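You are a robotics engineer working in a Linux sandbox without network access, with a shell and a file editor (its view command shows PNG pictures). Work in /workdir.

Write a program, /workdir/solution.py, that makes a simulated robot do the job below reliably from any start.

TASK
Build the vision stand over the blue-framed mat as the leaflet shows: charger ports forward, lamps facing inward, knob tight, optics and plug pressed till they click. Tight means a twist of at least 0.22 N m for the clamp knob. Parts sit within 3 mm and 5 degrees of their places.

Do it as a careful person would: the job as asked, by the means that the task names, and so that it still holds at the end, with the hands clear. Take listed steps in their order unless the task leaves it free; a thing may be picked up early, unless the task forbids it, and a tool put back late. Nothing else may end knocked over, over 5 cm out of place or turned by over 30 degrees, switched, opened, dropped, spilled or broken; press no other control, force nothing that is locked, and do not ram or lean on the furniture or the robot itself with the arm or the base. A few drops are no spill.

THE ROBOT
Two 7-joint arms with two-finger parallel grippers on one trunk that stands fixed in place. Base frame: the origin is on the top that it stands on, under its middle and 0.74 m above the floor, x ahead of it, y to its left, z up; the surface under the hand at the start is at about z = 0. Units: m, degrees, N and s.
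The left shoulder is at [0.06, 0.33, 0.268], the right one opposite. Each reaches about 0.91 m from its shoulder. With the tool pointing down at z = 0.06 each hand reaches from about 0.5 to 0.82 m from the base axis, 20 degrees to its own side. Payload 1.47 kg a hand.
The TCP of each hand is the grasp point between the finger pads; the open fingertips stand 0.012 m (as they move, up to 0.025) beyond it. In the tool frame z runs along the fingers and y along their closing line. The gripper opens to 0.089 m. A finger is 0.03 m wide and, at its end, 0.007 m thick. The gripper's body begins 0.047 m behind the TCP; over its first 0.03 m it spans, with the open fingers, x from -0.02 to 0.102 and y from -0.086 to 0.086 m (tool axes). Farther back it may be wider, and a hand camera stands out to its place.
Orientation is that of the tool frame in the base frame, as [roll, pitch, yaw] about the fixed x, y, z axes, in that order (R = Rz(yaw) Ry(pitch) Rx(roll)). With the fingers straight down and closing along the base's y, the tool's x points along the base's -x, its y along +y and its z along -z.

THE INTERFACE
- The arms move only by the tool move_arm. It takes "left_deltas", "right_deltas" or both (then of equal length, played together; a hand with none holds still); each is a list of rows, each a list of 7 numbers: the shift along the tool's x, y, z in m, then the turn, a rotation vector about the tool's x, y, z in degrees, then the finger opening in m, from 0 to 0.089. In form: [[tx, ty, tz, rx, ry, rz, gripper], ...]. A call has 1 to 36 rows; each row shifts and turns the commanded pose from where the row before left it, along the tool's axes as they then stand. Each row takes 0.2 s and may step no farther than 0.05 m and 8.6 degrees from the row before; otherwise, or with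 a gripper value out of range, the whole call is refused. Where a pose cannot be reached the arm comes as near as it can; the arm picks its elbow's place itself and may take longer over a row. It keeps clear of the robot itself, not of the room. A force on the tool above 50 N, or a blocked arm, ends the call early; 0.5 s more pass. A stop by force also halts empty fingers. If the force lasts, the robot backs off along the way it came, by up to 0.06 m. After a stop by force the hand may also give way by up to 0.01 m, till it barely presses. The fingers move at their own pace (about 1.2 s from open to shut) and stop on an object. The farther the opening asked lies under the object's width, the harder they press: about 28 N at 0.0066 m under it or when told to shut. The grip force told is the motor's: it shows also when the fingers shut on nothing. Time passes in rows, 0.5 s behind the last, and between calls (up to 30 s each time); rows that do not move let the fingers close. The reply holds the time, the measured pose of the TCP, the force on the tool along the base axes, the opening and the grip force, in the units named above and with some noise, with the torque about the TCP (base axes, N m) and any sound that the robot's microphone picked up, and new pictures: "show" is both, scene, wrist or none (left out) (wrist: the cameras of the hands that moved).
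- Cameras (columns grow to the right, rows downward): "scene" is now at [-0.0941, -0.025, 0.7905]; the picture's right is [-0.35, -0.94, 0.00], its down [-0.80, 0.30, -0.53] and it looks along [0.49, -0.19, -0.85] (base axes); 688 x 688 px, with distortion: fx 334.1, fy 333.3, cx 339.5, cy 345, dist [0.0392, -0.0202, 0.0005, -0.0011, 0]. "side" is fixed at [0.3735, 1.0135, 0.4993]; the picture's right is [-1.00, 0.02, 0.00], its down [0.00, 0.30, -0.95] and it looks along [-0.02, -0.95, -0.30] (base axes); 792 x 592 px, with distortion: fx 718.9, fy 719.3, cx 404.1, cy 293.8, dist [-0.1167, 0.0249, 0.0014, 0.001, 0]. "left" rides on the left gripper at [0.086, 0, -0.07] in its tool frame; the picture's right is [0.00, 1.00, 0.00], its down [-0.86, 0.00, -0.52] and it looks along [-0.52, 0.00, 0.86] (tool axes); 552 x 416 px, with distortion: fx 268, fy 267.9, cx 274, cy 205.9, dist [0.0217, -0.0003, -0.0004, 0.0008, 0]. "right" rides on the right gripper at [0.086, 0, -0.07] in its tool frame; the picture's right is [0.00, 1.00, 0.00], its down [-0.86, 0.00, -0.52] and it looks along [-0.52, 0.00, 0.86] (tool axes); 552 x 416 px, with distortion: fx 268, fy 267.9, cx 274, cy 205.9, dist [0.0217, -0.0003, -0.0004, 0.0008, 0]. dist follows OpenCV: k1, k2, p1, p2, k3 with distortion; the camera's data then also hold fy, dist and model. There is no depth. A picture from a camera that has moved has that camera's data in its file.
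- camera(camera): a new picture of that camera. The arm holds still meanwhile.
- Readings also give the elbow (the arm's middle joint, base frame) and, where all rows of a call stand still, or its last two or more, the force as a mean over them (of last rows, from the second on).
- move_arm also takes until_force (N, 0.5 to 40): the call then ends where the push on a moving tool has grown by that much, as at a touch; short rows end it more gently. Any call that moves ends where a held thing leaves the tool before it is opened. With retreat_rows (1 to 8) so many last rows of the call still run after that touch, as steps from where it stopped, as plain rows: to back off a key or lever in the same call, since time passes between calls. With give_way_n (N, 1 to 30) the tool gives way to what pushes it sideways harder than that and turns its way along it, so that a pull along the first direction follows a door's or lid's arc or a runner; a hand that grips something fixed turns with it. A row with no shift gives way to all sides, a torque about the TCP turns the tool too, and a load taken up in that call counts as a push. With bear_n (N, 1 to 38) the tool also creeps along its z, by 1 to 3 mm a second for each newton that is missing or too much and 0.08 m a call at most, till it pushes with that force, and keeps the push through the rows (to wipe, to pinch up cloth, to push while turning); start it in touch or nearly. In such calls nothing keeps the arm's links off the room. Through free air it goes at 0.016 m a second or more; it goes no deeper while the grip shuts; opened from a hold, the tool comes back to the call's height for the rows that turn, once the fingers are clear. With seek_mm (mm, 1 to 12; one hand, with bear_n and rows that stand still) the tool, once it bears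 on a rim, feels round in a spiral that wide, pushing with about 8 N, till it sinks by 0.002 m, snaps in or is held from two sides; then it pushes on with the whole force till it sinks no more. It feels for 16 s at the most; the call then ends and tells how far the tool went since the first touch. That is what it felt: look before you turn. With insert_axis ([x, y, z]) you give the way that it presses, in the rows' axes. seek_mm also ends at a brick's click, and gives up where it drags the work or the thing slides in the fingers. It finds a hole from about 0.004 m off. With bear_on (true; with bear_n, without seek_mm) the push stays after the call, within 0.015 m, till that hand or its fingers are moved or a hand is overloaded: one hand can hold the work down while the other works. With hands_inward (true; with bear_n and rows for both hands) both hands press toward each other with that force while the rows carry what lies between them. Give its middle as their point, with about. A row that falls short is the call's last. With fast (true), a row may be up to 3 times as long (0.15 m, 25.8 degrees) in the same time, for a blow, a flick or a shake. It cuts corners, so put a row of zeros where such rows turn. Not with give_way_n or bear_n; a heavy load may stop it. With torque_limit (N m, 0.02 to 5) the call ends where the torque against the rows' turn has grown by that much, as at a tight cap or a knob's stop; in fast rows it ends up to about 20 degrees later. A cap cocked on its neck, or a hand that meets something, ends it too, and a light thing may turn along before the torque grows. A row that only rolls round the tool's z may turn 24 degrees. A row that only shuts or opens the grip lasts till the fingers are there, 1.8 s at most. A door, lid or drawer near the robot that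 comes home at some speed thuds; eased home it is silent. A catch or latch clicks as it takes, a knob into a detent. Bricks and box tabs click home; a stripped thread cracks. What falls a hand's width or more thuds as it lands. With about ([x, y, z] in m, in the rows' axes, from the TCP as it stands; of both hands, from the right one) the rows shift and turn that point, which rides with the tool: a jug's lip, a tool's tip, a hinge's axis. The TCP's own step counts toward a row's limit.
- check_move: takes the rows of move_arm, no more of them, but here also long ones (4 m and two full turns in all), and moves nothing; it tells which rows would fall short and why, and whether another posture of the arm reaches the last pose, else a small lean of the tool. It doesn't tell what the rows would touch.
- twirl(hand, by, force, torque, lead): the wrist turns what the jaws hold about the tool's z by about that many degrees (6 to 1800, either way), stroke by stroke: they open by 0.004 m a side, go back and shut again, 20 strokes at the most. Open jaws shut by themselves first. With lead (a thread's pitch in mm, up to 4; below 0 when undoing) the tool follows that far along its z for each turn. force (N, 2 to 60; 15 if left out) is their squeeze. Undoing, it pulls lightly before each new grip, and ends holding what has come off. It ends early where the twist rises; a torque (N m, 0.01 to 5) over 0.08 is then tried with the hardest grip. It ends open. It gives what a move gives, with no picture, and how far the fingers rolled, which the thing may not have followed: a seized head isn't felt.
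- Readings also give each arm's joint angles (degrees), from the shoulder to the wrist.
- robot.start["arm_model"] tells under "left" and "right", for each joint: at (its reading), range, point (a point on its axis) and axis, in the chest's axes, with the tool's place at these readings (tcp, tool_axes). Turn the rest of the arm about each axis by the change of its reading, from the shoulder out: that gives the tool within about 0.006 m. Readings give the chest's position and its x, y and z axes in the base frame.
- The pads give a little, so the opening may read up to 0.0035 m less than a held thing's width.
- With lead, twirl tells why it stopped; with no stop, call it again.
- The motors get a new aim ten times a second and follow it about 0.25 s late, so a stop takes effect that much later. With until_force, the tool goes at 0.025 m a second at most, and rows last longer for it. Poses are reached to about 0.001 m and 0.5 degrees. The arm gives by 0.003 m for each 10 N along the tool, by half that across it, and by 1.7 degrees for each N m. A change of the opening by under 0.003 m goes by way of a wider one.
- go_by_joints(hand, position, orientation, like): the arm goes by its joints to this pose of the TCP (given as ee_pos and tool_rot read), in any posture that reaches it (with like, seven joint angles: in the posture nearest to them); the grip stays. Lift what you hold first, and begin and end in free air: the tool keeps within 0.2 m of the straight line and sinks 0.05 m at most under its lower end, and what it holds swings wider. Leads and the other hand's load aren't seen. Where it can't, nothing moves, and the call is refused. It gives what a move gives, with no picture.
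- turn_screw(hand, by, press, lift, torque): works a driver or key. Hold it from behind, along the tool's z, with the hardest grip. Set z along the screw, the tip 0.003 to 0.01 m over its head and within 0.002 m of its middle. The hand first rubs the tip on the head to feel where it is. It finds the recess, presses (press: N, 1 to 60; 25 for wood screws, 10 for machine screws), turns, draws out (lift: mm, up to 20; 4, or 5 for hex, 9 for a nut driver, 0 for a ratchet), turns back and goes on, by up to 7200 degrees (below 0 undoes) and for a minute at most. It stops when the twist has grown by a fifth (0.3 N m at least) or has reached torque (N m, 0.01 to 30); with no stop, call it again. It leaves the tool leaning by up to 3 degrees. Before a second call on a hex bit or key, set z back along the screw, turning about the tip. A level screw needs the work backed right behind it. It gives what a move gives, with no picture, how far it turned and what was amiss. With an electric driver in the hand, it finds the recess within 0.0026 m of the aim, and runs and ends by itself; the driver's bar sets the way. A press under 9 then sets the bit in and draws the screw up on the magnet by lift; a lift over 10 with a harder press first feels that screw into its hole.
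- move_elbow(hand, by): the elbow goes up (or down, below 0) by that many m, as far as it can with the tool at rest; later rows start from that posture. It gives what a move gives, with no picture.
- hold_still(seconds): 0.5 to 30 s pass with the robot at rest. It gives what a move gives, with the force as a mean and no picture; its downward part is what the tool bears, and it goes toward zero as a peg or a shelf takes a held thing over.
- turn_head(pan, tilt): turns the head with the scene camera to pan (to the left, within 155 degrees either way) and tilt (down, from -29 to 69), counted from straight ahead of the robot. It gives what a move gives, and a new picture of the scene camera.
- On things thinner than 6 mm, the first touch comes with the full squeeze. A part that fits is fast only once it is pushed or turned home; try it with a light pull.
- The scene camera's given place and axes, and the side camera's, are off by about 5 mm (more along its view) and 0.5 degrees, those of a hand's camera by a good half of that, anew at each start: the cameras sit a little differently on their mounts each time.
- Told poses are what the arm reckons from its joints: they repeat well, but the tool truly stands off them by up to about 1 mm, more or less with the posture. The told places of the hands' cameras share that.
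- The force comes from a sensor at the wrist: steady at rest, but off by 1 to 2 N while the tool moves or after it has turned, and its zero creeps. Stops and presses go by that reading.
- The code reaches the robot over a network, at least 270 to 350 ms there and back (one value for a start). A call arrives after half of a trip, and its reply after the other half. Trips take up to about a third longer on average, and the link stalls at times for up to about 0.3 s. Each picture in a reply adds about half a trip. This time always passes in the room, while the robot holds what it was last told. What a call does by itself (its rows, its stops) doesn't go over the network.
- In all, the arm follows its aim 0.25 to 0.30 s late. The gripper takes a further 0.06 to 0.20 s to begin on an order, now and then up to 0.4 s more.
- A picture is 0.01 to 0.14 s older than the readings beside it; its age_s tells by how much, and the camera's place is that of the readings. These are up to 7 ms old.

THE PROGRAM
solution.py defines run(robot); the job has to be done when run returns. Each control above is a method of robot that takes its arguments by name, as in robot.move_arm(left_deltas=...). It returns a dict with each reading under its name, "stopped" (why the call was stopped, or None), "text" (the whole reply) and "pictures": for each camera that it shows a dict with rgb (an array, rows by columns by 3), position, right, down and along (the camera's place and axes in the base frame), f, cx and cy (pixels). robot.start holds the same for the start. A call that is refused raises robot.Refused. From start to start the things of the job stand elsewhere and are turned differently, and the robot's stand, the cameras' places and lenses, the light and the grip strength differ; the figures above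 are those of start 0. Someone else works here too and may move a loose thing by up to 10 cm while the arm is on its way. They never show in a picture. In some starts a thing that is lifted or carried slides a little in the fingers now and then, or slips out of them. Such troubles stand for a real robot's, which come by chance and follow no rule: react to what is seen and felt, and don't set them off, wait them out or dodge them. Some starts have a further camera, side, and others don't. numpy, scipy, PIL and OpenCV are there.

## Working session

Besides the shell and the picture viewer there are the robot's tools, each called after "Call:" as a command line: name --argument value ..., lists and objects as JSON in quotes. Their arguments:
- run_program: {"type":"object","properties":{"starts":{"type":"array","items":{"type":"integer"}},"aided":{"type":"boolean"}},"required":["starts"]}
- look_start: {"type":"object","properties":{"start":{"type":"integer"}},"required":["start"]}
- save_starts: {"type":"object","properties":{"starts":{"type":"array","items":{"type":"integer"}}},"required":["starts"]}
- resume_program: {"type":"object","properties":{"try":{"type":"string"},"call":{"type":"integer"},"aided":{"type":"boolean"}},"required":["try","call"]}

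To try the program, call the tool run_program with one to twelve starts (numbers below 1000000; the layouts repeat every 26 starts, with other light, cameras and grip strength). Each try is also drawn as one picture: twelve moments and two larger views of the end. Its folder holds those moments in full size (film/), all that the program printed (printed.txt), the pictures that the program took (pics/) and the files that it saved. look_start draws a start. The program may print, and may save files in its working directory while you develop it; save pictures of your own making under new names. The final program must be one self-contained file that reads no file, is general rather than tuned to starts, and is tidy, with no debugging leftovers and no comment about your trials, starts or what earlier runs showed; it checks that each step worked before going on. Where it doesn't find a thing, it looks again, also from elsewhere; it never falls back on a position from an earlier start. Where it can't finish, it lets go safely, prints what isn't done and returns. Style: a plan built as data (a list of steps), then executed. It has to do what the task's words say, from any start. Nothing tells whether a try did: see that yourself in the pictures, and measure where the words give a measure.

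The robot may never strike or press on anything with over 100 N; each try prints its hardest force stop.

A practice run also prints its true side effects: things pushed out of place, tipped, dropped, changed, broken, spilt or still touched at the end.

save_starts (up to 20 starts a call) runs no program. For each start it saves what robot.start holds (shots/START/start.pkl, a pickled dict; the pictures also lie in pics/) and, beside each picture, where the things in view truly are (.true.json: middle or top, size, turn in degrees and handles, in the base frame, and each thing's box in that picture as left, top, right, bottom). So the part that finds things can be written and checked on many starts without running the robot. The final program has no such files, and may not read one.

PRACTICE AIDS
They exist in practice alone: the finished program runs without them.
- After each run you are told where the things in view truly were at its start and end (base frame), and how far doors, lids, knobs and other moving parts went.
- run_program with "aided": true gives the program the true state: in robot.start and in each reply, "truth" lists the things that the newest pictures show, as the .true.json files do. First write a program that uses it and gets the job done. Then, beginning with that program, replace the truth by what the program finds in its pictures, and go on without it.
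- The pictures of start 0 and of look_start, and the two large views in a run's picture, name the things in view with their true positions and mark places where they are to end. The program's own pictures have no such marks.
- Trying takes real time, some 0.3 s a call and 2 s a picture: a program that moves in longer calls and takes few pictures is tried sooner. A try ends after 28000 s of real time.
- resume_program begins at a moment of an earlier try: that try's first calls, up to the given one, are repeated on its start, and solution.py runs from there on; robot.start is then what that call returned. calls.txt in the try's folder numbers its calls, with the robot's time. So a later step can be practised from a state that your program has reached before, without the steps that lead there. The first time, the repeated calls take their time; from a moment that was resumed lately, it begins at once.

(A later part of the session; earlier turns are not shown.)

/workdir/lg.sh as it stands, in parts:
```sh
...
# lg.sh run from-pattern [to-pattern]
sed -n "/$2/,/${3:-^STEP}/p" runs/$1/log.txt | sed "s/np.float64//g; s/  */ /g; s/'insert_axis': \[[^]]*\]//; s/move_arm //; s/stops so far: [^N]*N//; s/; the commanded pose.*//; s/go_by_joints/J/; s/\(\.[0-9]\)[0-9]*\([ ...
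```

```bash
cd /workdir && cat src/80_job.py dev/spy.py dev/e12.py dev/ed.py; cat dev/h1.py
```

```text
# ---------------------------------------------------------------- doing the steps

ATTEMPTS = 9
LOOK_HEIGHT = 22 * MM
HOME = 2.5 * MM
KNOB_TORQUE, KNOB_LEAD, KNOB_TRAVEL = 0.35, 1.25, 7.3 * MM


class Rethink(Trouble):
    """A part is not quite as the move was planned for."""


class Builder(Bench):
    """Carries out the steps of the plan."""

    def choose(self, step, failed):
        """The next move toward doing the step: with its own part, or with one that is in the way."""
        def move_of(part, seats):
            if not part.kind.sides and part.tilt > 1:
                part.T = part.T @ turn(EZ, heading(part.T[2]))
            source = Site(part, self.others(part), self)
            easy = 8 + part.tilt / 30 + 4 * (part.kind in self.set_aside)
            tries = (seats, easy), (spares(part, self, seats), 30), (seats, 25)
            return next(filter(None, (choose_move(source, targets, self.handicaps, failed, limit)
                                      for targets, limit in tries)), None)

        part = self.locate(step.kind)
        lifts = np.array([0, 0.5, 1]) * (step.depth - 5) * MM if step.depth >= 12 else [0]
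        seats = [Seat(step, part, self, lift) for lift in lifts]
        shaft = np.vstack([seats[0].part.cloud + height * EZ for height in (0, 0.02, 0.04)])
        others = sorted(set(self.loose) - {part}, key=lambda other: other.distance(np.r_[part.cloud, shaft]).min())
        hindering = [other for other in others if other.distance(shaft).min() < 2 * MM]
        if not hindering and (move := move_of(part, seats)):
            return move
        for other in hindering or others[:2]:
            if move := move_of(other, []):
                return move
        self.forget(part)
        self.mistakes.append(part)
        raise Trouble(f'there is no way to get hold of the {step.kind.name}')

    def approach(self, move, site, grasp):
        """Bring the tool to the top of its way down to the site."""
        arm, path = self.use(move.arm), site.access(move.arm, move.flip, grasp, move.index)[1]
        for posture, _ in itertools.islice(arm.postures(path, site.room, move.flip), 3) if path else ():
            if arm.travel(posture, self.room()) and arm.trace(arm.q, path, site.room, 8 * MM) is not None:
                arm.way_in = path
                return
        raise Trouble(f'the {arm.name} arm has no clear way')

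    # Taking a part

    def recheck(self, part, picture):
        """Correct the part's pose by a new picture."""
        others = part.beside(self.others(part), 0.12)
        if not best_views(part.cloud, [picture], others):
            return
        pictures = (picture, *part.pictures)
        if part.level:
            T = fit(part, [picture], (2, 2, 0.2, 0, 0, 4 * (part.kind.sides > 0 or part.tilt > 1)), others, search=10)
        else:
            T = fit(part, pictures[:4], (2, 2, 2, 6, 6, 6), others, search=10)
        seen = rated(part.at(T), [picture], others)
        log('recheck', part.kind.name, np.round(seen.off(part.T), 4), round(seen.rating, 2), seen.middle * 1e3, truth_near(self.robot, seen))
        if seen.rating < 0.15:
            self.forget(part)
            self.mistakes.append(part)
            raise Rethink(f'the {part.kind.name} is not where it was')
        seen = oriented(seen, pictures, others)
        changed = np.any(np.greater(seen.off(part.T), (5 * MM, 12)))
        part.T, part.pictures = seen.T, pictures
        if changed:
            raise Rethink(f'the {part.kind.name} lies otherwise than it seemed to')

    def take(self, move):
        """Close the fingers on the part, after looking at it twice on the way down."""
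        arm, part, grasp, offset = move.arm, move.source.part, move.take, OFFSETS[move.index]
        self.approach(move, move.source, grasp)
        arm.opening = move.source.opening(grasp, move.index)
        self.recheck(part, arm.picture())
        low = max(part.cloud[:, 2].max() + 0.045, arm.way_in[-1][2, 3] + 0.03)
        self.recheck(part, arm.picture(*[T for T in arm.way_in if T[2, 3] > low]))
        goal = part.T @ grasp.tool(offset)
        arm.feel(shift(z=0.02) @ goal, goal, force=5, step=5 * MM)
        log('short', np.round(apart(arm.T, goal), 4))
        if apart(arm.T, goal)[0] > 3 * MM:
            part.studied, part.rating = False, SURE
            raise Trouble(f'the fingers did not get round the {part.kind.name}')
        arm.grip(grasp.width - 0.01 if grasp.exact else 0)
        self.forget(part)
        log('width', round((arm.width - grasp.width) * 1e3, 1))
        if not arm.holding or (grasp.exact and abs(arm.width - grasp.width + MM) > 3 * MM):
            raise Trouble(f'the fingers missed the {part.kind.name}')
        error = step_of(inverse(arm.T) @ goal) * [1, 0, 1, 0, 1, 0]
        arm.load = replace(part, T=nudge(error) @ inverse(move.give.tool(offset)), pictures=())

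    # Setting a part down

    def carry(self, move):
        """Lift the part and bring it over the move's target."""
        arm = move.arm
        arm.feel(goal := shift(z=0.015) @ arm.T, force=15, step=5 * MM)
        if apart(arm.T, goal)[0] > 5 * MM:
            arm.load = None
            raise Trouble(f'the {move.take.kind.name} did not come up')
        arm.withdraw()
        self.approach(move, move.target, move.give)

    def view_load(self, arm, height):
        """Take a picture that high over the end of the way down, and find in it how the load sits in the fingers."""
        def support(T):
            return edge_support(held.at(T), [picture], masked=False)

        def fitted(T, spread):
            return fit(held.at(T), [picture], spread, search=8, axes=arm.T[:3, :3], masked=False)

        above = shift(z=height) @ arm.way_in[-1]
        picture = arm.picture(*[T for T in arm.way_in if arm.T[2, 3] > T[2, 3] > above[2, 3]], above)
        if not arm.holding:
            raise Trouble(f'the {arm.load.kind.name} has slipped out of the fingers')
        held = arm.load.at(arm.T @ arm.load.T)
        firm = fitted(held.T, (1, 0.5, 0.5, 0.1, 2, 0.1))
        slid = max((fitted(arm.T @ shift(x, 0, z) @ arm.load.T, (3, 0.5, 3, 0.1, 6, 0.1))
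                    for x in (-7 * MM, 0, 7 * MM) for z in (0, 8 * MM)), key=support)
        log('held', *[((held.at(T).middle - held.middle) @ arm.T[:3, :3] * 1e3, round(np.degrees(step_of(T @ inverse(held.T))[3:] @ arm.T[:3, 1]), 1), round(support(T), 2)) for T in (firm, slid)], truth_in_hand(self.robot, held, arm), note(picture, 'give', held))
        arm.load.T = inverse(arm.T) @ (slid if support(slid) > support(firm) + 0.1 else firm)
        return picture

    def let_go(self, move):
        """Open the fingers, and tell where the part is left."""
        arm = move.arm
        part, arm.load = arm.load.at(arm.T @ arm.load.T), None
        arm.grip(max(move.target.opening(move.give, move.index), arm.width + 4 * MM))
        return part

    def set_down(self, move):
        """Set the part down loose at the move's target."""
        arm, goal = move.arm, move.target.part.T
        if move.give.exact:
            self.view_load(arm, LOOK_HEIGHT + 0.01)
        tool = goal @ inverse(arm.load.T)
        arm.glide(*[T for T in arm.way_in[:-2] if T[2, 3] < arm.T[2, 3]], shift(z=0.02) @ tool, rest=2)
        arm.feel(shift(z=-3 * MM) @ tool, force=2.5, step=1.5 * MM)
        self.loose.append(replace(self.let_go(move), T=goal, rating=SURE, studied=False))
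        if isinstance(move.target, Spare):
            self.set_aside.add(move.take.kind)
        arm.withdraw()

    # Building a part in

    def aim(self, arm, step):
        """Find the host and the load in one picture, and bring the load just over its way in."""
        picture = self.view_load(arm, step.depth * MM + LOOK_HEIGHT)
        host = self.host(step)
        others = host.beside(self.others(host), 0.1) + [arm.load.at(arm.T @ arm.load.T)]
        spin = 1 if step.host in (None, NEST, BOOM) else 0
        T = fit(host, [picture], (1.5, 1.5, 0.5, 0.05, 0.05, spin), others, search=8)
        log('host', step_of(inverse(step.goal(host)) @ step.goal(Body(host.shape, T))) * [1e3, 1e3, 1e3, 57, 57, 57], round(edge_support(Body(host.shape, T), [picture], others), 2))
        host.T = T
        seat = step.goal(host) @ inverse(arm.load.T)
        arm.glide(shift(z=(step.depth + 5) * MM) @ seat, step=0.01, rest=3)
        return seat

    @staticmethod
    def clicks(arm):
        """How many more catches were heard to take than to come undone."""
        return sum(('snap' in sound or 'click' in sound) - ('pop' in sound) for sound in arm.sounds)

    def lower(self, arm, step, seat, lift):
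        """Lower the load into its seat, feeling for the way in. Tells whether it got there."""
        def short():
            log('short', (arm.T - seat)[:3, 3] * 1e3)
            return arm.T[2, 3] - seat[2, 3] - lift - KNOB_TRAVEL * (step.finish == 'screw')

        depth = lift or -4 * MM
        arm.feel(shift(z=min(arm.T[2, 3] - seat[2, 3], step.depth * MM + 4 * MM)) @ seat, shift(z=depth) @ seat,
                 force=4, step=1.5 * MM)
        if short() > HOME and arm.holding and self.clicks(arm) < 1:
            arm.play(arm.still(5), bear_n=9, seek_mm=4, insert_axis=(-arm.T[2, :3]).tolist())
        for force in (8, 14, 22) if step.finish == 'click' and not lift else ():
            if short() < 2 * HOME and arm.holding and self.clicks(arm) < 1:
                arm.feel(shift(z=-0.016) @ arm.T, force=force, step=0.5 * MM)
        if not arm.holding:
            raise Trouble(f'the {step.kind.name} has slipped out of the fingers')
        return short() < HOME * (1 + (self.clicks(arm) > 0))

    def screw(self, arm):
        """Run the knob down its thread. Tells whether it came tight."""
        arm.play(arm.still(5), bear_n=6)
        for _ in range(5):
            reply = arm.read(self.robot.twirl(hand=arm.name, by=1800, force=20, torque=KNOB_TORQUE, lead=KNOB_LEAD))
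            if reply['stopped']:
                return 'torque asked for' in reply['stopped']
        return False

    def build_in(self, move):
        """Bring the part home in its seat, let go of it and check that it sits there."""
        arm, step, lift = move.arm, move.target.step, move.target.lift
        arm.sounds.clear()
        seat = step.goal(self.host(step)) @ inverse(arm.load.T)
        way = (arm.T - seat)[:3, 3]
        started = np.hypot(*way[:2]) < 3 * MM and way[2] < step.depth * MM and angle_between(arm.T[2, :3], seat[2, :3]) < 5
        started = started and (not step.kind.sides or apart(arm.T, seat)[1] < 6)
        if not (started and self.lower(arm, step, shift(z=-way[2]) @ arm.T, lift)):
            self.carry(move)
            if not any(self.lower(arm, step, self.aim(arm, step), lift) for _ in range(3)):
                raise Trouble(f'the {step.kind.name} does not go into its seat')
        if step.finish == 'screw':
            fast = self.screw(arm)
        else:
            fast = step.finish == 'rest' or any('snap' in sound or 'click' in sound for sound in arm.sounds)
        goal = step.goal(self.host(step))
        part = self.let_go(move).at(goal)
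        picture = arm.picture(shift(z=0.045) @ arm.T)
        arm.withdraw()
        others = part.beside(self.bodies(), 0.1)
        seen = part.at(fit(part, [picture], (0.7, 0.7, 3, 0.3, 0.3, 2), others, search=10))
        log('seated', step_of(inverse(goal) @ seen.T) * [1e3, 1e3, 1e3, 57, 57, 57], round(edge_support(seen, [picture], others), 2), fast, part.middle * 1e3, truth_near(self.robot, part), note(picture, 'done', part))
        if seen.off(goal)[0] > 3 * MM or edge_support(seen, [picture], others) < 0.45:
            seen = self.study(part)
        if fast and seen.rating > LEAST_RATING and np.all(np.less(seen.off(goal), (3 * MM, 5))):
            self.built[step] = part
            return
        self.last_seen[step.kind] = part.middle
        if seen.rating > LEAST_RATING:
            self.loose.append(seen)

    # The steps

    def recover(self, move):
        """After trouble, put back what the fingers still hold, and get them clear."""
        arm, source = move.arm, move.source
        if arm.load and arm.holding:
            T = source.part.T @ move.take.tool() @ inverse(move.give.tool())
            back = replace(move, target=Site(source.part.at(T), self.bodies(), self))
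            with suppress(Trouble):
                self.carry(back)
                self.set_down(back)
        if arm.load:
            if arm.holding:
                arm.feel(shift(z=-arm.T[2, 3]) @ arm.T, force=3, step=5 * MM)
            self.last_seen[arm.load.kind], arm.load = arm.T[:3, 3], None
        if arm.opening < move.take.width:
            arm.grip(max(move.take.width, arm.width) + 2 * LEAST_GAP)
        arm.way_in = arm.way_in or [shift(z=self.floor() + 0.05 - arm.T[2, 3]) @ arm.T]
        with suppress(Trouble):
            arm.withdraw()

    def carry_out(self, step):
        """Make moves till the step is done. Tells whether it is."""
        failed = []
        for _ in range(ATTEMPTS):
            move = None
            try:
                move = self.choose(step, failed)
                log('STEP', move.take.kind.name, round(move.cost, 1), move.arm.name, move.flip, type(move.take).__name__, move.take.pitch, move.give.azimuth, OFFSETS[move.index] * 1e3, type(move.target).__name__, getattr(move.target, 'lift', None), round(move.source.part.tilt), round(move.target.part.tilt))
                self.take(move)
                if isinstance(move.target, Seat):
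                    self.build_in(move)
                else:
                    self.carry(move)
                    self.set_down(move)
            except Trouble as trouble:
                print(f'While fitting the {step.kind.name}: {trouble}.')
                log('TROUBLE', trouble)
                if move:
                    self.recover(move)
                    if not isinstance(trouble, Rethink):
                        failed.append((move.arm, move.source.part.T @ move.take.tool(OFFSETS[move.index])))
            if step in self.built:
                return True
        return False


import time as _time, pickle as _pickle
np.set_printoptions(precision=2,suppress=True,linewidth=200)
_LOG=open('log.txt','w')
def log(*a): print(*a,file=_LOG,flush=True)
class Spy:
    def __init__(s,robot): s._r=robot; s.start=robot.start; s.Refused=robot.Refused; s.n=0; s.t0=_time.time(); s.truth=robot.start.get('truth'); s.last=robot.start; s.inside=0
    def __getattr__(s,name):
        def call(**kw):
            s.n+=1; t=_time.time()
            h=kw.get('hand') or kw.get('camera') or ('left' if 'left_deltas' in kw else 'right')
            opts={k:v for k,v in kw.items() if k not in('hand','camera','left_deltas','right_deltas','position','orientation','like')}
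            rows=kw.get(h+'_deltas')
            head=f'  #{s.n} {name} {h[0]} '+(f'{len(rows)}r ' if rows else '')+(str(opts) if opts else '')
            try: o=getattr(s._r,name)(**kw)
            except s.Refused as e: log(head,'REFUSED',np.array(kw.get('like',[])),e); s.n-=1; raise
            s.inside+=_time.time()-t
            if 'truth' in o and o['truth']: s.truth=o['truth']
            notes=[l for l in o['text'].split('\n') if not l.startswith(('left_','right_','chest','head','clock','left joints allow','right joints allow','truth','taken'))]
            if h+'_ee_pos' in o:
                s.last=o
                dq=' dq%.0f'%abs(np.array(kw['like'])-o[h+'_joint angles']).max()+' q'+str(np.round(o[h+'_joint angles']).astype(int)) if 'like' in kw else ''
                log(head,'t',o['clock'],'p',np.array(o[h+'_ee_pos'])*1000,'F',np.array(o[h+'_contact_force']),'M',np.array(o[h+'_ft_torque']),'w',round(o[h+'_gripper_width']*1000,1),o[h+'_grip_force'],dq,*notes)
            else: log(head,*[n[:300] for n in notes])
            return o
        return call
def slim(p):
    return dict(rgb=p.rgb,K=p.K,size=p.size,told=p.told,error=p.mount.error,spheres=p.spheres,hand=getattr(p,'hand',None),width=getattr(p,'width',None),tool=p.fingers.T if p.fingers else None,tag=getattr(p,'tag',None),q=getattr(p,'q',None),n=getattr(p,'n',None),extra=getattr(p,'extra',None))
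PICS=[]
_pic=Arm.picture
def _picture(self,*a,**k):
    p=_pic(self,*a,**k); p.hand=self.name; p.width=self.width; p.q=self.q; p.n=self.robot.n; PICS.append(p); [o.__dict__.pop(k,0) for o in PICS[18:-12] for k in ('smooth','light','colours','grain')]; log('    pic',len(PICS)-1); return p
Arm.picture=_picture
def dump(**extra): _pickle.dump(dict(pics=[slim(p) for p in PICS],**extra),open('p.pkl','wb'))
import traceback as _tb
def guarded(f):
    def run(robot):
        robot=Spy(robot)
        try: f(robot)
        except Exception as e: log(_tb.format_exc()); print('CRASH',repr(e)[:150])
        print(round(_time.time()-robot.t0),round(robot.inside),_time.strftime('%X'))
    return run
def truth_near(robot,part):
    ts=[t for t in robot.truth or [] if part.kind.name.split()[-1] in t['name'].split()[-1]]
    if not ts: return ''
    t=min(ts,key=lambda t:np.linalg.norm(part.middle-t['centre'])); return 'TRUE',t['centre'],t['yaw'],t['tilt'],t['foot_top_z']
def truth_in_hand(robot,held,arm):
    t=truth_near(robot,held)
    return t and ('TRUE',np.round((np.array(t[1])-held.middle)@arm.T[:3,:3]*1e3,1),t[3])
def note(picture,tag,part):
    picture.tag=tag; picture.extra=[(part.kind.name,part.T)]; return ''
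@guarded
def run(robot):
    B=Builder(robot)
    try:
        B.survey()
        for step in PLAN[:UPTO]:
            if not B.carry_out(step): print('NOT DONE',step.kind.name); break
        else: print('ALL DONE')
        B.active.park(B.room())
    finally:
        dump(plate=B.plate.T)
UPTO=17
def sub(f,a,b,n=1):
    f='/workdir/'+f; s=open(f).read(); assert a in s,(f,a); open(f,'w').write(s.replace(a,b,n))
def between(f,a,b,new):
    f='/workdir/'+f; s=open(f).read(); i=s.index(a); j=s.index(b,i) if b else len(s); open(f,'w').write(s[:i]+new+s[j:])
import glob,os,time
for f in sorted(glob.glob('/workdir/src/*.py')): exec(compile(open(f).read(),f,'exec'))
for f in ('dev/pic0.py','dev/mont.py'): exec(open('/workdir/'+f).read())
import pickle
sys.path.insert(0,'/workdir')
np.set_printoptions(precision=2,suppress=True,linewidth=170)
def crop(pic,bodies,size=300,span=None,gam=0.7,centre=None,flip=True):
    """zoomed crop round the first body with edges drawn"""
    b=bodies[0] if bodies else None
    c3=b.middle if centre is None else centre
    c=pic.project(c3); r=(span or b.shape.radius*1.25)/pic.pixel_size(c3); k=size/(2*r)
    im=cv2.warpAffine(pic.rgb,np.array([[k,0,size/2-k*c[0]],[0,k,size/2-k*c[1]]]),(size,size),flags=cv2.INTER_CUBIC)
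    im=(255*(im/255.)**gam).astype(np.uint8)
    for b in bodies:
        p,t,bd,_=b.shape.edges(apply(inverse(b.T),pic.eye)); uv=(pic.project(p,b.T)-c)*k+size/2
        for u,x in zip(uv,bd):
            if abs(u).max()<5000: cv2.circle(im,tuple(np.round(u*4).astype(int).tolist()),3,(0,255,255) if x else (255,0,255),-1,cv2.LINE_AA,2)
    return np.ascontiguousarray(im[::-1,::-1]) if flip else im
def ortho(pic,T,xr,yr,res,grid=10,gam=0.7):
    p=Pic.__new__(Pic); p.rgb=pic.rgb; p.f=np.diag(pic.K)[:2]; p.c=pic.K[:2,2]; p.dist=np.zeros(5); p.T=pic.T
    return p.ortho(T,xr,yr,res,grid,gam)
def label(im,t): cv2.putText(im,t,(2,im.shape[0]-4),0,0.42,(0,0,0),3); cv2.putText(im,t,(2,im.shape[0]-4),0,0.42,(255,255,0),1); return im
def load(run):
    if isinstance(run,int): run=glob.glob('/workdir/runs/%03d_*'%run)[0]
    D=pickle.load(open(run+'/p.pkl','rb')); M={}; out=[]
    for d in D['pics']:
        p=Picture.__new__(Picture); p.__dict__.update({k:v for k,v in d.items() if k not in('error','tool')})
        p.mount=M.setdefault(d['hand'],Mount(d['error'])); p.fingers=Body(fingers_shape(round(d['width'],4)),d['tool']); out.append(p)
    D['pics']=out; D['mounts']=M; D['start']=int(run.split('start')[-1]); return D
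def measure(shape,obs,spread=(3,3,0,0,0,3),jit=0.3,prior=1.0,reach=2,masked=True,only=False,quiet=False):
    """obs: list of (T, pictures, others). Prints fitted prism dimensions."""
    K=len(shape.prisms); rows=[];res=[];W=[]; npic=sum(len(o[1]) for o in obs); n=6*K+6*len(obs)+3*npic+1; k=0
    for gi,(T,pics,others) in enumerate(obs):
        for p in pics:
            m=Match(Body(shape,T),p,reach,others,masked); P=m.points; k+=1
            if not len(P): continue
            r=m.misses(T); G=np.array([(m.misses(T@pose(1e-4*e))-r)*10 for e in np.eye(3)]).T  # px per mm
            J=np.zeros((len(P),n)); done=np.zeros(len(P),bool)
            for i,pr in list(enumerate(shape.prisms))[::-1]:
                mid=np.full(len(P),(pr.top+pr.bottom)/2)
                on=(abs(pr.distance(P[:,0],P[:,1],mid))<1e-6)&(P[:,2]>pr.bottom-1e-6)&(P[:,2]<pr.top+1e-6)&~done; done|=on
                d=(P[:,:2]-pr.at)/pr.half; rod_=abs(pr.corner-pr.half[0])<1e-9
                J[on,6*i]=((G[:,0]*d[:,0]+rod_*G[:,1]*d[:,1])/2)[on]; J[on,6*i+1]=0 if rod_ else (G[:,1]*d[:,1]/2)[on]
                J[on,6*i+2]=G[on,0]*(pr.at[0]!=0); J[on,6*i+3]=G[on,1]*(pr.at[1]!=0)
                thin=pr.top-pr.bottom<0.3*MM
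                J[on,6*i+4]=(G[:,2]*(abs(P[:,2]-pr.bottom)<1e-6))[on]*(not thin); J[on,6*i+5]=(G[:,2]*(abs(P[:,2]-pr.top)<1e-6))[on]*(not thin)
            pv=pose(apply(T,shape.middle))
            for a in range(6):
                e=np.zeros(6); e[a]=1e-4 if a<3 else np.radians(.1); J[:,6*K+6*gi+a]=(m.misses(pv@nudge(e)@inverse(pv)@T)-r)*10
            o=6*K+6*len(obs)+3*(k-1); J[:,o:o+3]=G
            a,b=[p.sample(p.smooth,(m.targets+s*2*m.normals)[None])[0].mean(1) for s in(1,-1)]; J[:,-1]=(a-b)/(a+b+10)
            rows.append(J);res.append(r);W.append(m.weights*(m.bounding if only else 1))
    J=np.vstack(rows);r=np.concatenate(res);W=np.concatenate(W)
    sp=np.r_[[prior]*(6*K),list(spread)*len(obs),[jit]*(3*npic),1]+1e-6; x=np.zeros(n)
    for tol in (reach,reach,1,1,.7,.7,.7):
        w=W/(1+((r+J@x)/tol)**2)**2; H=J.T*w@J+np.diag(sp**-2); x=-np.linalg.solve(H,J.T*w@r)
    sd=np.sqrt(np.diag(np.linalg.inv(H)))
    print('res %.3f -> %.3f  bias %.2f'%(np.median(abs(r[W>.2])),np.median(abs((r+J@x)[W>.2])),x[-1]))
    if not quiet:
      for i,pr in enumerate(shape.prisms):
        v=np.r_[2*pr.half,pr.at,pr.bottom,pr.top]/MM
        print('  ',pr.colour,' '.join('%s %.4g>%.2f'%(nm,a,a+d) for nm,a,d,s in zip(('sx','sy','x','y','z0','z1'),v,x[6*i:],sd[6*i:]) if s<0.5*prior))
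    return x
def recal(D,quiet=True):
    B=Bench.__new__(Bench); D['plates']={}
    for h,m in D['mounts'].items():
        B.plate=Body(PLATE,D['plate']); a=Arm.__new__(Arm); a.mount=m; e=step_of(m.error)
        r=B.calibrate(a,[p for p in D['pics'] if p.hand==h and p.tag=='cal']); D['plates'][h]=B.plate.T
        if not quiet: print(D['start'],h,round(r,2),(step_of(m.error)-e)*1e3,B.plate.T[:3,3]*1e3)
    return D
import lay
NAMES={'side lamp':'side lamp','charger':'demo charger','purple pin':None}
def bench(D):
    class R: start=pickle.load(open(f'/workdir/shots/{D["start"]%26}/start.pkl','rb'))
    B=Bench(R); B.plate=Body(PLATE,D['plate']); return B
def miss(part,s):
    nm=part.kind.name; nm='corner peg' if 'peg' in nm else NAMES.get(nm,nm)
    ts=[t for t in lay.truth(s%26) if t['name']==nm]
    if not ts: return 0,0,0
    t=min(ts,key=lambda t:np.linalg.norm(part.middle-t['centre']))
    dy={'side lamp':-90,'part nest':90,'demo charger':90,'camera arm':90}.get(nm,0); per=360/part.kind.sides if part.kind.sides else 0
    return np.linalg.norm(part.middle-t['centre'])*1e3,part.tilt-t['tilt'],((heading(part.T[:,0])-t['yaw']-dy+per/2)%per-per/2 if per and not t['tilt'] else 0)
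```

```bash
cd /workdir && for r in 019_start0 019_start10; do echo == $r; grep -E "^(STEP|TROUBLE|found|calibrated|study)" runs/$r/log.txt | sed 's/np.float64//g; s/array//g; s/  */ /g' | cut -c1-260; done
```

```text
== 019_start0
calibrated left 4 0.17135060925559614 [ 1.29 1.05 2.2 -0.8 0.43 -0.85]
calibrated right 4 0.19053070172524106 [-0.03 2.1 -1.01 -4.26 -2.76 -1.58]
found 18 [('clamp collar', (0.83), ([502., -5., 5.]), 0), ('part nest', (0.79), ([ 313., -376., 7.]), 0), ('column', (0.72), ([ 508., -464., 84.]), 0), ('clamp knob', (0.71), ([427., 68., 11.]), 0), ('side lamp', (0.7), ([160., 27., 32.]), 0), ('ring light', (
STEP black peg 4.3 left 0 Grasp -30 285 [-7.5 0. 4. ] Seat 0.0 0 0
STEP yellow peg 1.7 left 0 Grasp 0 120 [0. 0. 4.] Seat 0.0 0 0
study green peg 4 [(0.54), (0.56)] [0. 0.] 0 [106.65 -99.82 14.68] ('TRUE', [0.107, -0.099, 0.015], 7.0, 0, [0.0, 0.03])
STEP green peg 1.2 left 0 Grasp 0 285 [0. 0. 6.] Seat 0.0 0 0
study red peg 4 [(0.54), (0.54)] [0. 8.52] 90 [483.26 -50.33 7.84] ('TRUE', [0.483, -0.05, 0.008], -5.0, 90, [-0.003, 0.019])
STEP red peg 9.9 left 0 Grasp -30 270 [ 7.5 0. -4. ] Seat 0.0 90 0
study part nest 4 [(0.77)] [0. 0.03] 0 [ 313.07 -375.71 7.21] ('TRUE', [0.313, -0.375, 0.008], 85.0, 0, [0.0, 0.016])
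STEP part nest 3.0 right 0 Grasp 15 0 [ 0. 0. -2.] Seat 0 0 0
study charger 4 [(0.55), (0.54)] [0. 0.11] 0 [ 263.41 -462.7 15.48] ('TRUE', [0.264, -0.462, 0.015], -38.0, 0, [0.0, 0.03])
STEP charger 3.0 right 0 Grasp 15 270 [0. 0. 0.] Seat 0 0 0
study side lamp 4 [(0.71)] [0. 0.32] 0 [161.5 26.2 31.79] ('TRUE', [0.161, 0.027, 0.032], -69.0, 0, [0.0, 0.064])
STEP side lamp 0.7 left 0 Grasp 0 90 [ 0. 0. 10.] Seat 0.0 0 0
study side lamp 4 [(0.71)] [0. 0.36] 0 [ 189.28 -263.66 31.76] ('TRUE', [0.189, -0.263, 0.032], 74.0, 0, [0.0, 0.064])
STEP side lamp 1.6 left 0 Grasp -15 270 [ 0. 0. 10.] Seat 0.0 0 0
STEP column 0.6 right 0 Grasp 0 90 [ 0. 0. 10.] Seat 0.0 0 0
STEP camera arm 1.6 right 0 Grasp 0 0 [0. 0. 2.] Seat 0.0 0 0
STEP clamp collar 3.4 left 0 Grasp 0 90 [0. 0. 2.] Seat 0.0 0 0
STEP clamp knob 0.9 left 0 Grasp 0 75 [-2.5 0. 6. ] Seat 0 0 0
STEP purple pin 0.6 right 0 Grasp 0 90 [0. 0. 4.] Seat 0.0 0 0
STEP ring light 1.8 right 0 Grasp 0 75 [0. 0. 6.] Seat 0.0 0 0
TROUBLE the ring light is not where it was
found 4 [('ring light', (0.73), ([ 476., -508., 13.]), 0)]
STEP ring light 1.6 right 0 Grasp 0 75 [0. 0. 6.] Seat 0.0 0 0
STEP lens 9.2 right 0 Grasp -30 120 [2.5 0. 8. ] Spare None 0 0
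TROUBLE the right arm fell short: out of reach
STEP lens 10.7 right 0 Grasp -30 120 [2.5 0. 8. ] Spare None 0 0
TROUBLE the right arm fell short: out of reach
STEP lens 12.2 right 0 Grasp -30 120 [2.5 0. 8. ] Spare None 0 0
TROUBLE the right arm fell short: out of reach
STEP lens 13.7 right 0 Grasp -30 120 [2.5 0. 8. ] Spare None 0 0
TROUBLE the right arm fell short: out of reach
STEP lens 15.2 right 0 Grasp -30 120 [2.5 0. 8. ] Spare None 0 0
TROUBLE the right arm fell short: out of reach
STEP lens 16.7 right 0 Grasp -30 120 [2.5 0. 8. ] Spare None 0 0
TROUBLE the right arm fell short: out of reach
STEP lens 11.7 right 1 Grasp -15 90 [5. 0. 8.] Spare None 0 0
study lens 4 [(0.52), (0.69)] [0. 0.] 0 [ 384.7 -422.96 20.75] ('TRUE', [0.385, -0.422, 0.021], -154.0, 0, [0.0, 0.042])
STEP lens 1.7 right 0 Grasp 0 75 [0. 0. 6.] Seat 0.0 0 0
STEP camera 0.0 left 0 Grasp 0 60 [ 0. 0. 10.] Seat 0 0 0
STEP radio plug 0.1 left 0 Grasp 0 60 [0. 0. 8.] Seat 0 0 0
== 019_start10
calibrated left 4 0.2157347003796577 [ 1.56 -0.78 -1.27 -0.59 2.08 0.56]
calibrated right 4 0.20448380592371224 [ 3.2 0.92 4.89 0.33 1.34 -1.55]
found 18 [('part nest', (0.76), ([ 246., -288., 8.]), 0), ('ring light', (0.74), ([ 193., -169., 13.]), 0), ('camera', (0.73), ([ 115., -140., 18.]), 0), ('side lamp', (0.72), ([513., -57., 31.]), 0), ('clamp knob', (0.71), ([483., 39., 11.]), 0), ('camera arm
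STEP black peg 1.8 left 0 Grasp 0 15 [0. 0. 6.] Seat 0.0 0 0
STEP yellow peg 0.8 left 0 Grasp 0 150 [0. 0. 6.] Seat 0.0 0 0
study green peg 4 [(0.57)] [0. 0.] 1 [338.96 164.4 14.68] ('TRUE', [0.34, 0.164, 0.015], 83.0, 0, [0.0, 0.03])
STEP green peg 1.6 left 0 Grasp 0 285 [0. 0. 6.] Seat 0.0 1 0
STEP red peg 1.2 left 0 Grasp 0 90 [0. 0. 6.] Seat 0.0 0 0
study part nest 4 [(0.83)] [0. 0.22] 0 [ 246.35 -288.74 7.33] ('TRUE', [0.247, -0.288, 0.008], -163.0, 0, [0.0, 0.016])
STEP part nest 1.8 left 0 Grasp 15 270 [ 0. 0. -2.] Seat 0 0 0
TROUBLE the part nest lies otherwise than it seemed to
STEP part nest 2.0 left 0 Grasp -15 90 [ 0. 0. -2.] Seat 0 0 0
TROUBLE the part nest lies otherwise than it seemed to
STEP part nest 1.8 left 0 Grasp 15 270 [ 0. 0. -2.] Seat 0 0 0
TROUBLE the fingers did not get round the part nest
study part nest 4 [(0.83)] [0. 0.18] 0 [ 246.36 -288.68 7.39] ('TRUE', [0.247, -0.288, 0.008], -163.0, 0, [0.0, 0.016])
STEP part nest 1.8 left 0 Grasp -15 90 [ 0. 0. -2.] Seat 0 0 0
TROUBLE the fingers did not get round the part nest
study part nest 4 [(0.84)] [0. 0.22] 0 [ 246.26 -288.65 7.38] ('TRUE', [0.247, -0.288, 0.008], -163.0, 0, [0.0, 0.016])
STEP part nest 1.8 left 0 Grasp -15 90 [ 0. 0. -2.] Seat 0 0 0
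study charger 4 [(0.55)] [0. 0.32] 0 [ 275.92 -370.22 15.33] ('TRUE', [0.277, -0.37, 0.015], 1.0, 0, [0.0, 0.03])
STEP charger 1.6 left 0 Grasp 15 0 [0. 0. 0.] Seat 0 0 0
TROUBLE the left arm fell short: out of reach
STEP charger 2.8 right 0 Grasp -15 90 [0. 0. 0.] Seat 0 0 0
study side lamp 4 [(0.64)] [0. 0.53] 0 [512.14 -57.02 31.86] ('TRUE', [0.513, -0.057, 0.032], -5.0, 0, [0.0, 0.064])
STEP side lamp 1.3 left 0 Grasp 0 90 [ 0. 0. -2.] Seat 0.0 0 0
study side lamp 4 [(0.66)] [0. 0.41] 0 [410.2 165.06 31.86] ('TRUE', [0.411, 0.165, 0.032], -105.0, 0, [0.0, 0.064])
STEP side lamp 1.2 left 0 Grasp 0 0 [0. 0. 2.] Seat 0.0 0 0
study side lamp 4 [(0.8)] [0. 0.67] 0 [ 334.03 -198.23 34.94] ('TRUE', [0.335, -0.198, 0.036], 90.0, 0, [0.004, 0.068])
STEP column 2.4 right 0 Grasp 15 0 [ 0. 0. 10.] Seat 0.0 0 0
STEP camera arm 5.6 right 0 Grasp 0 0 [0. 0. 2.] Seat 0.0 0 0
STEP clamp collar 3.5 left 0 Grasp 0 30 [0. 0. 2.] Seat 0.0 0 0
STEP clamp knob 0.7 left 0 Grasp 0 45 [0. 0. 6.] Seat 0 0 0
STEP purple pin 0.5 left 0 Grasp 0 30 [2.5 0. 4. ] Seat 0.0 0 0
STEP ring light 2.2 left 0 Grasp 0 45 [0. 0. 6.] Seat 0.0 0 0
STEP lens 2.1 right 0 Grasp 0 30 [0. 0. 6.] Seat 0.0 0 0
STEP camera 0.7 left 0 Grasp 0 30 [ 0. 0. 10.] Seat 0 0 0
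STEP radio plug 0.4 right 0 Grasp 0 30 [0. 0. 8.] Seat 0 0 0
```

```bash
cd /workdir && for r in 019_start0 019_start10; do echo == $r; grep -E "^(held|seated)" runs/$r/log.txt | sed 's/np.float64//g; s/array//g; s/  */ /g' | cut -c1-200; done
```

```text
== 019_start0
held (([-0.49, 0.03, -0.15]), (-2.2), (0.77)) (([-0.49, 0.06, -0.15]), (-3.1), (0.78)) ('TRUE', ([ 0.6, 1.1, -1. ]), 0) 
seated [ 0.25 0.07 -0.68 -0.01 0. 0. ] 0.65 True [ 396.5 -267.52 19.01] ('TRUE', [0.397, -0.267, 0.019], -162.0, 0, [0.004, 0.034]) 
held (([-0.62, 0.17, 0.18]), (-1.9), (0.7)) (([-1.77, 0.09, 1.51]), (-1.6), (0.73)) ('TRUE', ([-0.2, -1. , -0.8]), 0) 
seated [ 0.04 -0.02 -0.89 -0. 0.03 0. ] 0.66 True [ 396.48 -144.04 19.14] ('TRUE', [0.397, -0.143, 0.019], 170.0, 0, [0.004, 0.034]) 
held (([-0.84, -0.02, -0.07]), (-1.0), (0.49)) (([-1.58, 0.04, 0.82]), (-2.0), (0.5)) ('TRUE', ([ 0.1, 1.2, -0. ]), 0) 
seated [-0.13 -0.01 -0.78 -0.01 0. 0. ] 0.63 True [ 272.71 -267.6 19.22] ('TRUE', [0.273, -0.267, 0.019], -84.0, 0, [0.004, 0.034]) 
held (([0.21, 0.25, 0.21]), (-1.5), (0.85)) (([-0.63, 0.15, 1.13]), (-2.6), (0.83)) ('TRUE', ([ 0.8, 0.4, -1. ]), 0) 
seated [-0.04 0.02 -0.79 -0.02 -0.02 -0. ] 0.67 True [ 272.71 -144.14 18.87] ('TRUE', [0.273, -0.143, 0.019], -146.0, 0, [0.004, 0.034]) 
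held (([-0.52, 0.73, -0.04]), (-0.4), (0.66)) (([-0.54, 0.73, -0.02]), (-0.4), (0.66)) ('TRUE', ([ 1. , 0.8, -0.9]), 0) 
seated [ 0.37 -0.04 -1.73 -0. 0.03 0.02] 0.78 True [ 335.38 -205.77 24.28] ('TRUE', [0.335, -0.205, 0.024], 90.0, 0, [0.016, 0.032]) 
held (([0.17, 0.25, 0.26]), (0.3), (0.82)) (([-0.3 , 0.12, 1.13]), (0.4), (0.87)) ('TRUE', ([ 2.1, -0.3, 0.2]), 0) 
seated [ 0.08 -0.1 -1.56 0.31 -0.01 -0.21] 0.87 True [ 335.63 -205.84 39.26] ('TRUE', [0.336, -0.205, 0.039], -90.0, 0, [0.024, 0.054]) 
held (([-0.37, 0.24, -0.29]), (0.9), (0.66)) (([-3.03, 0.06, 3.26]), (2.0), (0.88)) ('TRUE', ([ 1.5, 1.3, -0. ]), 1) 
seated [-0.12 0.6 -2.44 0.1 -0.02 0.04] 0.89 True [ 334.45 -112.93 36.03] ('TRUE', [0.335, -0.112, 0.036], -90.0, 0, [0.004, 0.068]) 
held (([-1.36, 0.07, 0.75]), (0.2), (0.89)) (([-1.61, 0.08, 1.01]), (0.2), (0.89)) ('TRUE', ([ 1.1, 0.2, -0.7]), 1) 
seated [-0.25 -1.43 -1.88 -0.06 0.04 -0.19] 0.88 True [ 334.64 -298.2 36.1 ] ('TRUE', [0.335, -0.298, 0.036], 90.0, 0, [0.004, 0.068]) 
held (([ 0.39, 0.28, -0.72]), (-0.1), (0.87)) (([ 0.7 , 0.27, -1.23]), (-0.2), (0.89)) ('TRUE', ([-0.4, -0. , 0. ]), 0) 
seated [ 0.07 -0.05 0.83 -0.02 0.1 0.21] 0.76 True [ 447.73 -206.09 100.58] ('TRUE', [0.448, -0.205, 0.101], 0.0, 0, [0.016, 0.185]) 
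held (([-0.37, 0.2 , 0.5 ]), (-0.9), (0.91)) (([ 0.28, 0.08, -0.61]), (-0.3), (0.87)) ('TRUE', ([-0.3, 1.2, -0.2]), 0) 
seated [-0.93 0.47 -1.31 0.03 -0.6 0.16] 0.87 True [ 385.81 -206.09 155.53] ('TRUE', [0.384, -0.205, 0.154], -90.0, 2, [0.141, 0.166]) 
held (([-0.24, 0.07, -0.01]), (0.2), (0.8)) (([-1.57, 0.03, 1.36]), (-0.8), (0.81)) ('TRUE', ([-0.8, -1. , 0.3]), 0) 
seated [-0.25 0.38 -0.8 -0.03 -0.02 -0. ] 0.67 True [ 446.96 -206.04 170.47] ('TRUE', [0.447, -0.206, 0.17], 73.0, 2, [0.165, 0.176]) 
held (([-0.29, 0.15, 0.44]), (0.3), (0.83)) (([-0.54, 0.13, 0.71]), (0.2), (0.84)) ('TRUE', ([-0.9, -0.1, 0.2]), 0) 
seated [-1.25 0.42 -1.86 -0.01 -0.04 -0. ] 0.86 True [ 447.52 -205.27 186.49] ('TRUE', [0.447, -0.205, 0.186], 16.0, 0, [0.175, 0.197]) 
held (([-0.25, 0.18, 0.3 ]), (-1.0), (0.69)) (([-0.89, 0.19, 1.09]), (-0.8), (0.7)) 
seated [-0.22 0.05 0.3 0. -0.03 -0. ] 0.73 True [ 399.22 -206.27 161.03] 
held (([-0.46, 0.19, 0.1 ]), (-0.0), (0.75)) (([-0.65, 0.21, 0.38]), (-0.1), (0.76)) ('TRUE', ([-1.5, 0.4, -0.6]), 0) 
seated [-0.12 0.44 -1.84 -0.06 -0.08 -0.01] 0.8 True [ 334.4 -206.45 156.52] ('TRUE', [0.334, -0.206, 0.156], -3.0, 1, [0.142, 0.17]) 
held (([-0.78, 0.15, 0.39]), (0.0), (0.79)) (([-1.09, 0.16, 0.73]), (-0.1), (0.79)) ('TRUE', ([-0.9, 0.7, -0.1]), 0) 
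held (([-0.74, 0.13, 0.52]), (-0.4), (0.75)) (([-1.04, 0.12, 0.92]), (-0.3), (0.76)) ('TRUE', ([-0.5, 0.1, -0.2]), 0) 
seated [ 0.29 -0.3 -2.3 0.06 0.01 0. ] 0.79 True [ 333.96 -206.34 167.99] ('TRUE', [0.334, -0.206, 0.167], 149.0, 1, [0.146, 0.188]) 
held (([-0.57, 0.15, 0.35]), (-0.4), (0.79)) (([-0.66, 0.15, 0.45]), (-0.4), (0.8)) ('TRUE', ([-1.6, -0.5, 0.5]), 0) 
seated [ 0.02 0.1 -1.06 -0.09 -0.16 -0.01] 0.86 True [ 333.35 -206.77 201.43] ('TRUE', [0.334, -0.206, 0.201], -73.0, 1, [0.182, 0.219]) 
held (([0.02, 0.14, 0.06]), (-0.9), (0.56)) (([ 3.65, 0.16, -3.74]), (-5.0), (0.62)) ('TRUE', ([0. , 0.3, 0.2]), 0) 
seated [-0.06 -0.35 -0.58 -0.03 -0. -0. ] 0.64 True [ 332.9 -206.73 228.17] ('TRUE', [0.333, -0.207, 0.228], 24.0, 1, [0.21, 0.245]) 
== 019_start10
held (([-0.57, 0.3 , 0.24]), (-2.2), (0.85)) (([-1.51, 0.26, 1.23]), (-1.9), (0.87)) ('TRUE', ([-0.3, -0.3, -0.2]), 0) 
seated [-0.07 -0.2 -0.78 0.01 -0.01 -0. ] 0.62 True [ 396.37 -166.69 19.8 ] ('TRUE', [0.397, -0.167, 0.019], -128.0, 0, [0.004, 0.034]) 
held (([-0.56, 0.34, 0.16]), (-1.9), (0.68)) (([-1.56, 0.29, 1.3 ]), (-1.7), (0.69)) ('TRUE', ([ 0.9, -0.5, -0.2]), 0) 
seated [ 0.05 0.39 -0.41 -0.01 0.03 -0. ] 0.74 True [396.34 -43.26 19.47] ('TRUE', [0.397, -0.043, 0.019], -138.0, 0, [0.004, 0.034]) 
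held (([-0.96, 0.17, 0.17]), (-2.4), (0.77)) (([-1.82, 0.19, 1.04]), (-2.2), (0.76)) ('TRUE', ([ 0. , 1.3, -0.4]), 1) 
seated [-0.21 -0.02 -0.48 0. -0.01 -0. ] 0.59 True [ 272.35 -166.93 19.52] ('TRUE', [0.273, -0.167, 0.019], -5.0, 0, [0.004, 0.034]) 
held (([-0.64, 0.28, 0.28]), (-2.3), (0.8)) (([-1.77, 0.27, 1.46]), (-1.9), (0.78)) ('TRUE', ([ 0.6, -0.3, -0.7]), 0) 
seated [ 0.23 0.1 -0.68 0.01 0. 0. ] 0.73 True [272.19 -42.76 19.44] ('TRUE', [0.273, -0.043, 0.019], -2.0, 0, [0.004, 0.034]) 
held (([-0.07, 0.29, -0.66]), (0.4), (0.65)) (([-2.92, 0.2 , 2.78]), (-2.3), (0.67)) ('TRUE', ([ 1.3, -0.5, -0.2]), 0) 
seated [ 0.22 1.28 -1.51 0.02 -0.06 -0.1 ] 0.61 True [ 334.47 -105.01 25.04] ('TRUE', [0.335, -0.105, 0.024], 90.0, 0, [0.016, 0.032]) 
held (([-1.1 , 0.01, 0.76]), (-0.6), (0.85)) (([-1.21, 0. , 0.95]), (-0.6), (0.84)) ('TRUE', ([-1.2, -0.8, -0.3]), 1) 
seated [-0.53 0.54 -0.83 -0.61 0. 0.2 ] 0.7 True [ 334.34 -106.25 39.35] ('TRUE', [0.335, -0.104, 0.039], -90.0, 0, [0.024, 0.054]) 
held (([-0.24, 0.24, -0.44]), (-1.2), (0.42)) (([-2.22, -0.08, 9.89]), (1.1), (0.86)) ('TRUE', ([0.6, 1.3, 6.3]), 0) 
seated [-0.03 0.66 -2.61 0.12 -0.03 0.27] 0.89 True [334.37 -12.25 36.25] ('TRUE', [0.335, -0.012, 0.036], -90.0, 0, [0.004, 0.068]) 
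held (([-0.26, 0.16, 0.7 ]), (1.2), (0.79)) (([-4.61, 0.4 , 4.23]), (-4.7), (0.81)) ('TRUE', ([-0. , 0.2, -0.1]), 0) 
seated [ 0.89 -0.62 -2.86 0.03 0.12 -0.15] 0.88 True [ 334.65 -197.23 36.68] ('TRUE', [0.335, -0.198, 0.036], 90.0, 0, [0.004, 0.068]) 
held (([ 0.29, 0.02, -0.76]), (0.1), (0.81)) (([ 0.39, 0.03, -0.88]), (0.1), (0.81)) ('TRUE', ([-0.7, 0.1, -0.8]), 0) 
seated [ 0.44 -0.13 0.94 -0.02 -0.07 -0.13] 0.81 True [ 446.33 -105.03 100.67] ('TRUE', [0.448, -0.105, 0.101], -90.0, 0, [0.016, 0.185]) 
held (([ 0.87, 0.14, -0.57]), (-0.4), (0.89)) (([ 0.73, 0.05, -0.34]), (-0.5), (0.9)) ('TRUE', ([-1.5, 0.5, 0.1]), 0) 
seated [ 0.1 0.08 1.3 0.02 -1.4 -0.04] 0.92 True [ 381.66 -104.94 155.28] ('TRUE', [0.384, -0.105, 0.154], -90.0, 2, [0.142, 0.166]) 
held (([-0.42, 0.27, 0.03]), (0.9), (0.8)) (([-0.54, 0.26, 0.15]), (1.0), (0.8)) ('TRUE', ([-0.4, -0.5, -0.3]), 0) 
seated [-0.17 -0.4 1.37 -0.01 -0.05 -0. ] 0.75 True [ 445.5 -105.28 170.26] ('TRUE', [0.447, -0.106, 0.17], 21.0, 2, [0.165, 0.176]) 
held (([-0.35, 0.29, 0.02]), (0.4), (0.85)) (([-0.4 , 0.29, 0.08]), (0.3), (0.86)) ('TRUE', ([-0.5, -0.6, -0.1]), 0) 
seated [ 0.74 1.63 0.07 -0.04 0. -0. ] 0.86 True [ 445.31 -105.78 186.26] ('TRUE', [0.447, -0.105, 0.186], -65.0, 0, [0.175, 0.197]) 
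held (([-0.88, 0.4 , 0.19]), (-1.1), (0.79)) (([-2.42, 0.39, 1.93]), (-0.6), (0.79)) 
seated [-0.52 0.71 -0.7 -0.05 -0.05 -0.01] 0.81 True [ 399.23 -105.1 161.24] 
held (([-0.11, 0.35, -0.4 ]), (-0.2), (0.82)) (([-0.05, 0.35, -0.48]), (-0.2), (0.82)) ('TRUE', ([ 0. , -0.3, -0.6]), 0) 
seated [ 0.38 0.61 -0.98 -0.15 -0.11 -0.01] 0.77 True [ 333.39 -105.08 156.64] ('TRUE', [0.334, -0.105, 0.156], -70.0, 0, [0.142, 0.17]) 
held (([-0.96, -0.04, 0.34]), (-0.1), (0.74)) (([-1.44, -0.06, 1.01]), (0.1), (0.75)) ('TRUE', ([-0.8, 0. , -0.2]), 1) 
seated [-0.16 0.16 -1.72 -0.02 -0.01 -0. ] 0.8 True [ 333.21 -105.98 168.32] ('TRUE', [0.334, -0.105, 0.167], -71.0, 1, [0.146, 0.188]) 
held (([-0.15, 0.28, -0.09]), (-0.4), (0.84)) (([-0.15, 0.28, -0.1 ]), (-0.4), (0.84)) ('TRUE', ([-0.3, 0.4, 0.1]), 1) 
seated [-0.7 -0.15 -1.11 0.08 -0.15 -0. ] 0.83 True [ 333.17 -105.18 201.72] ('TRUE', [0.333, -0.106, 0.201], 87.0, 1, [0.182, 0.22]) 
held (([-0.62, 0.09, -0.08]), (-0.8), (0.61)) (([-0.7 , 0.11, 0. ]), (-0.9), (0.59)) ('TRUE', ([-1.8, 0.4, 0.7]), 0) 
seated [ 0.09 -0.33 0.06 -0.01 0.05 0. ] 0.77 True [ 331.72 -105.89 228.3 ] ('TRUE', [0.333, -0.105, 0.228], 96.0, 1, [0.21, 0.245]) 
```

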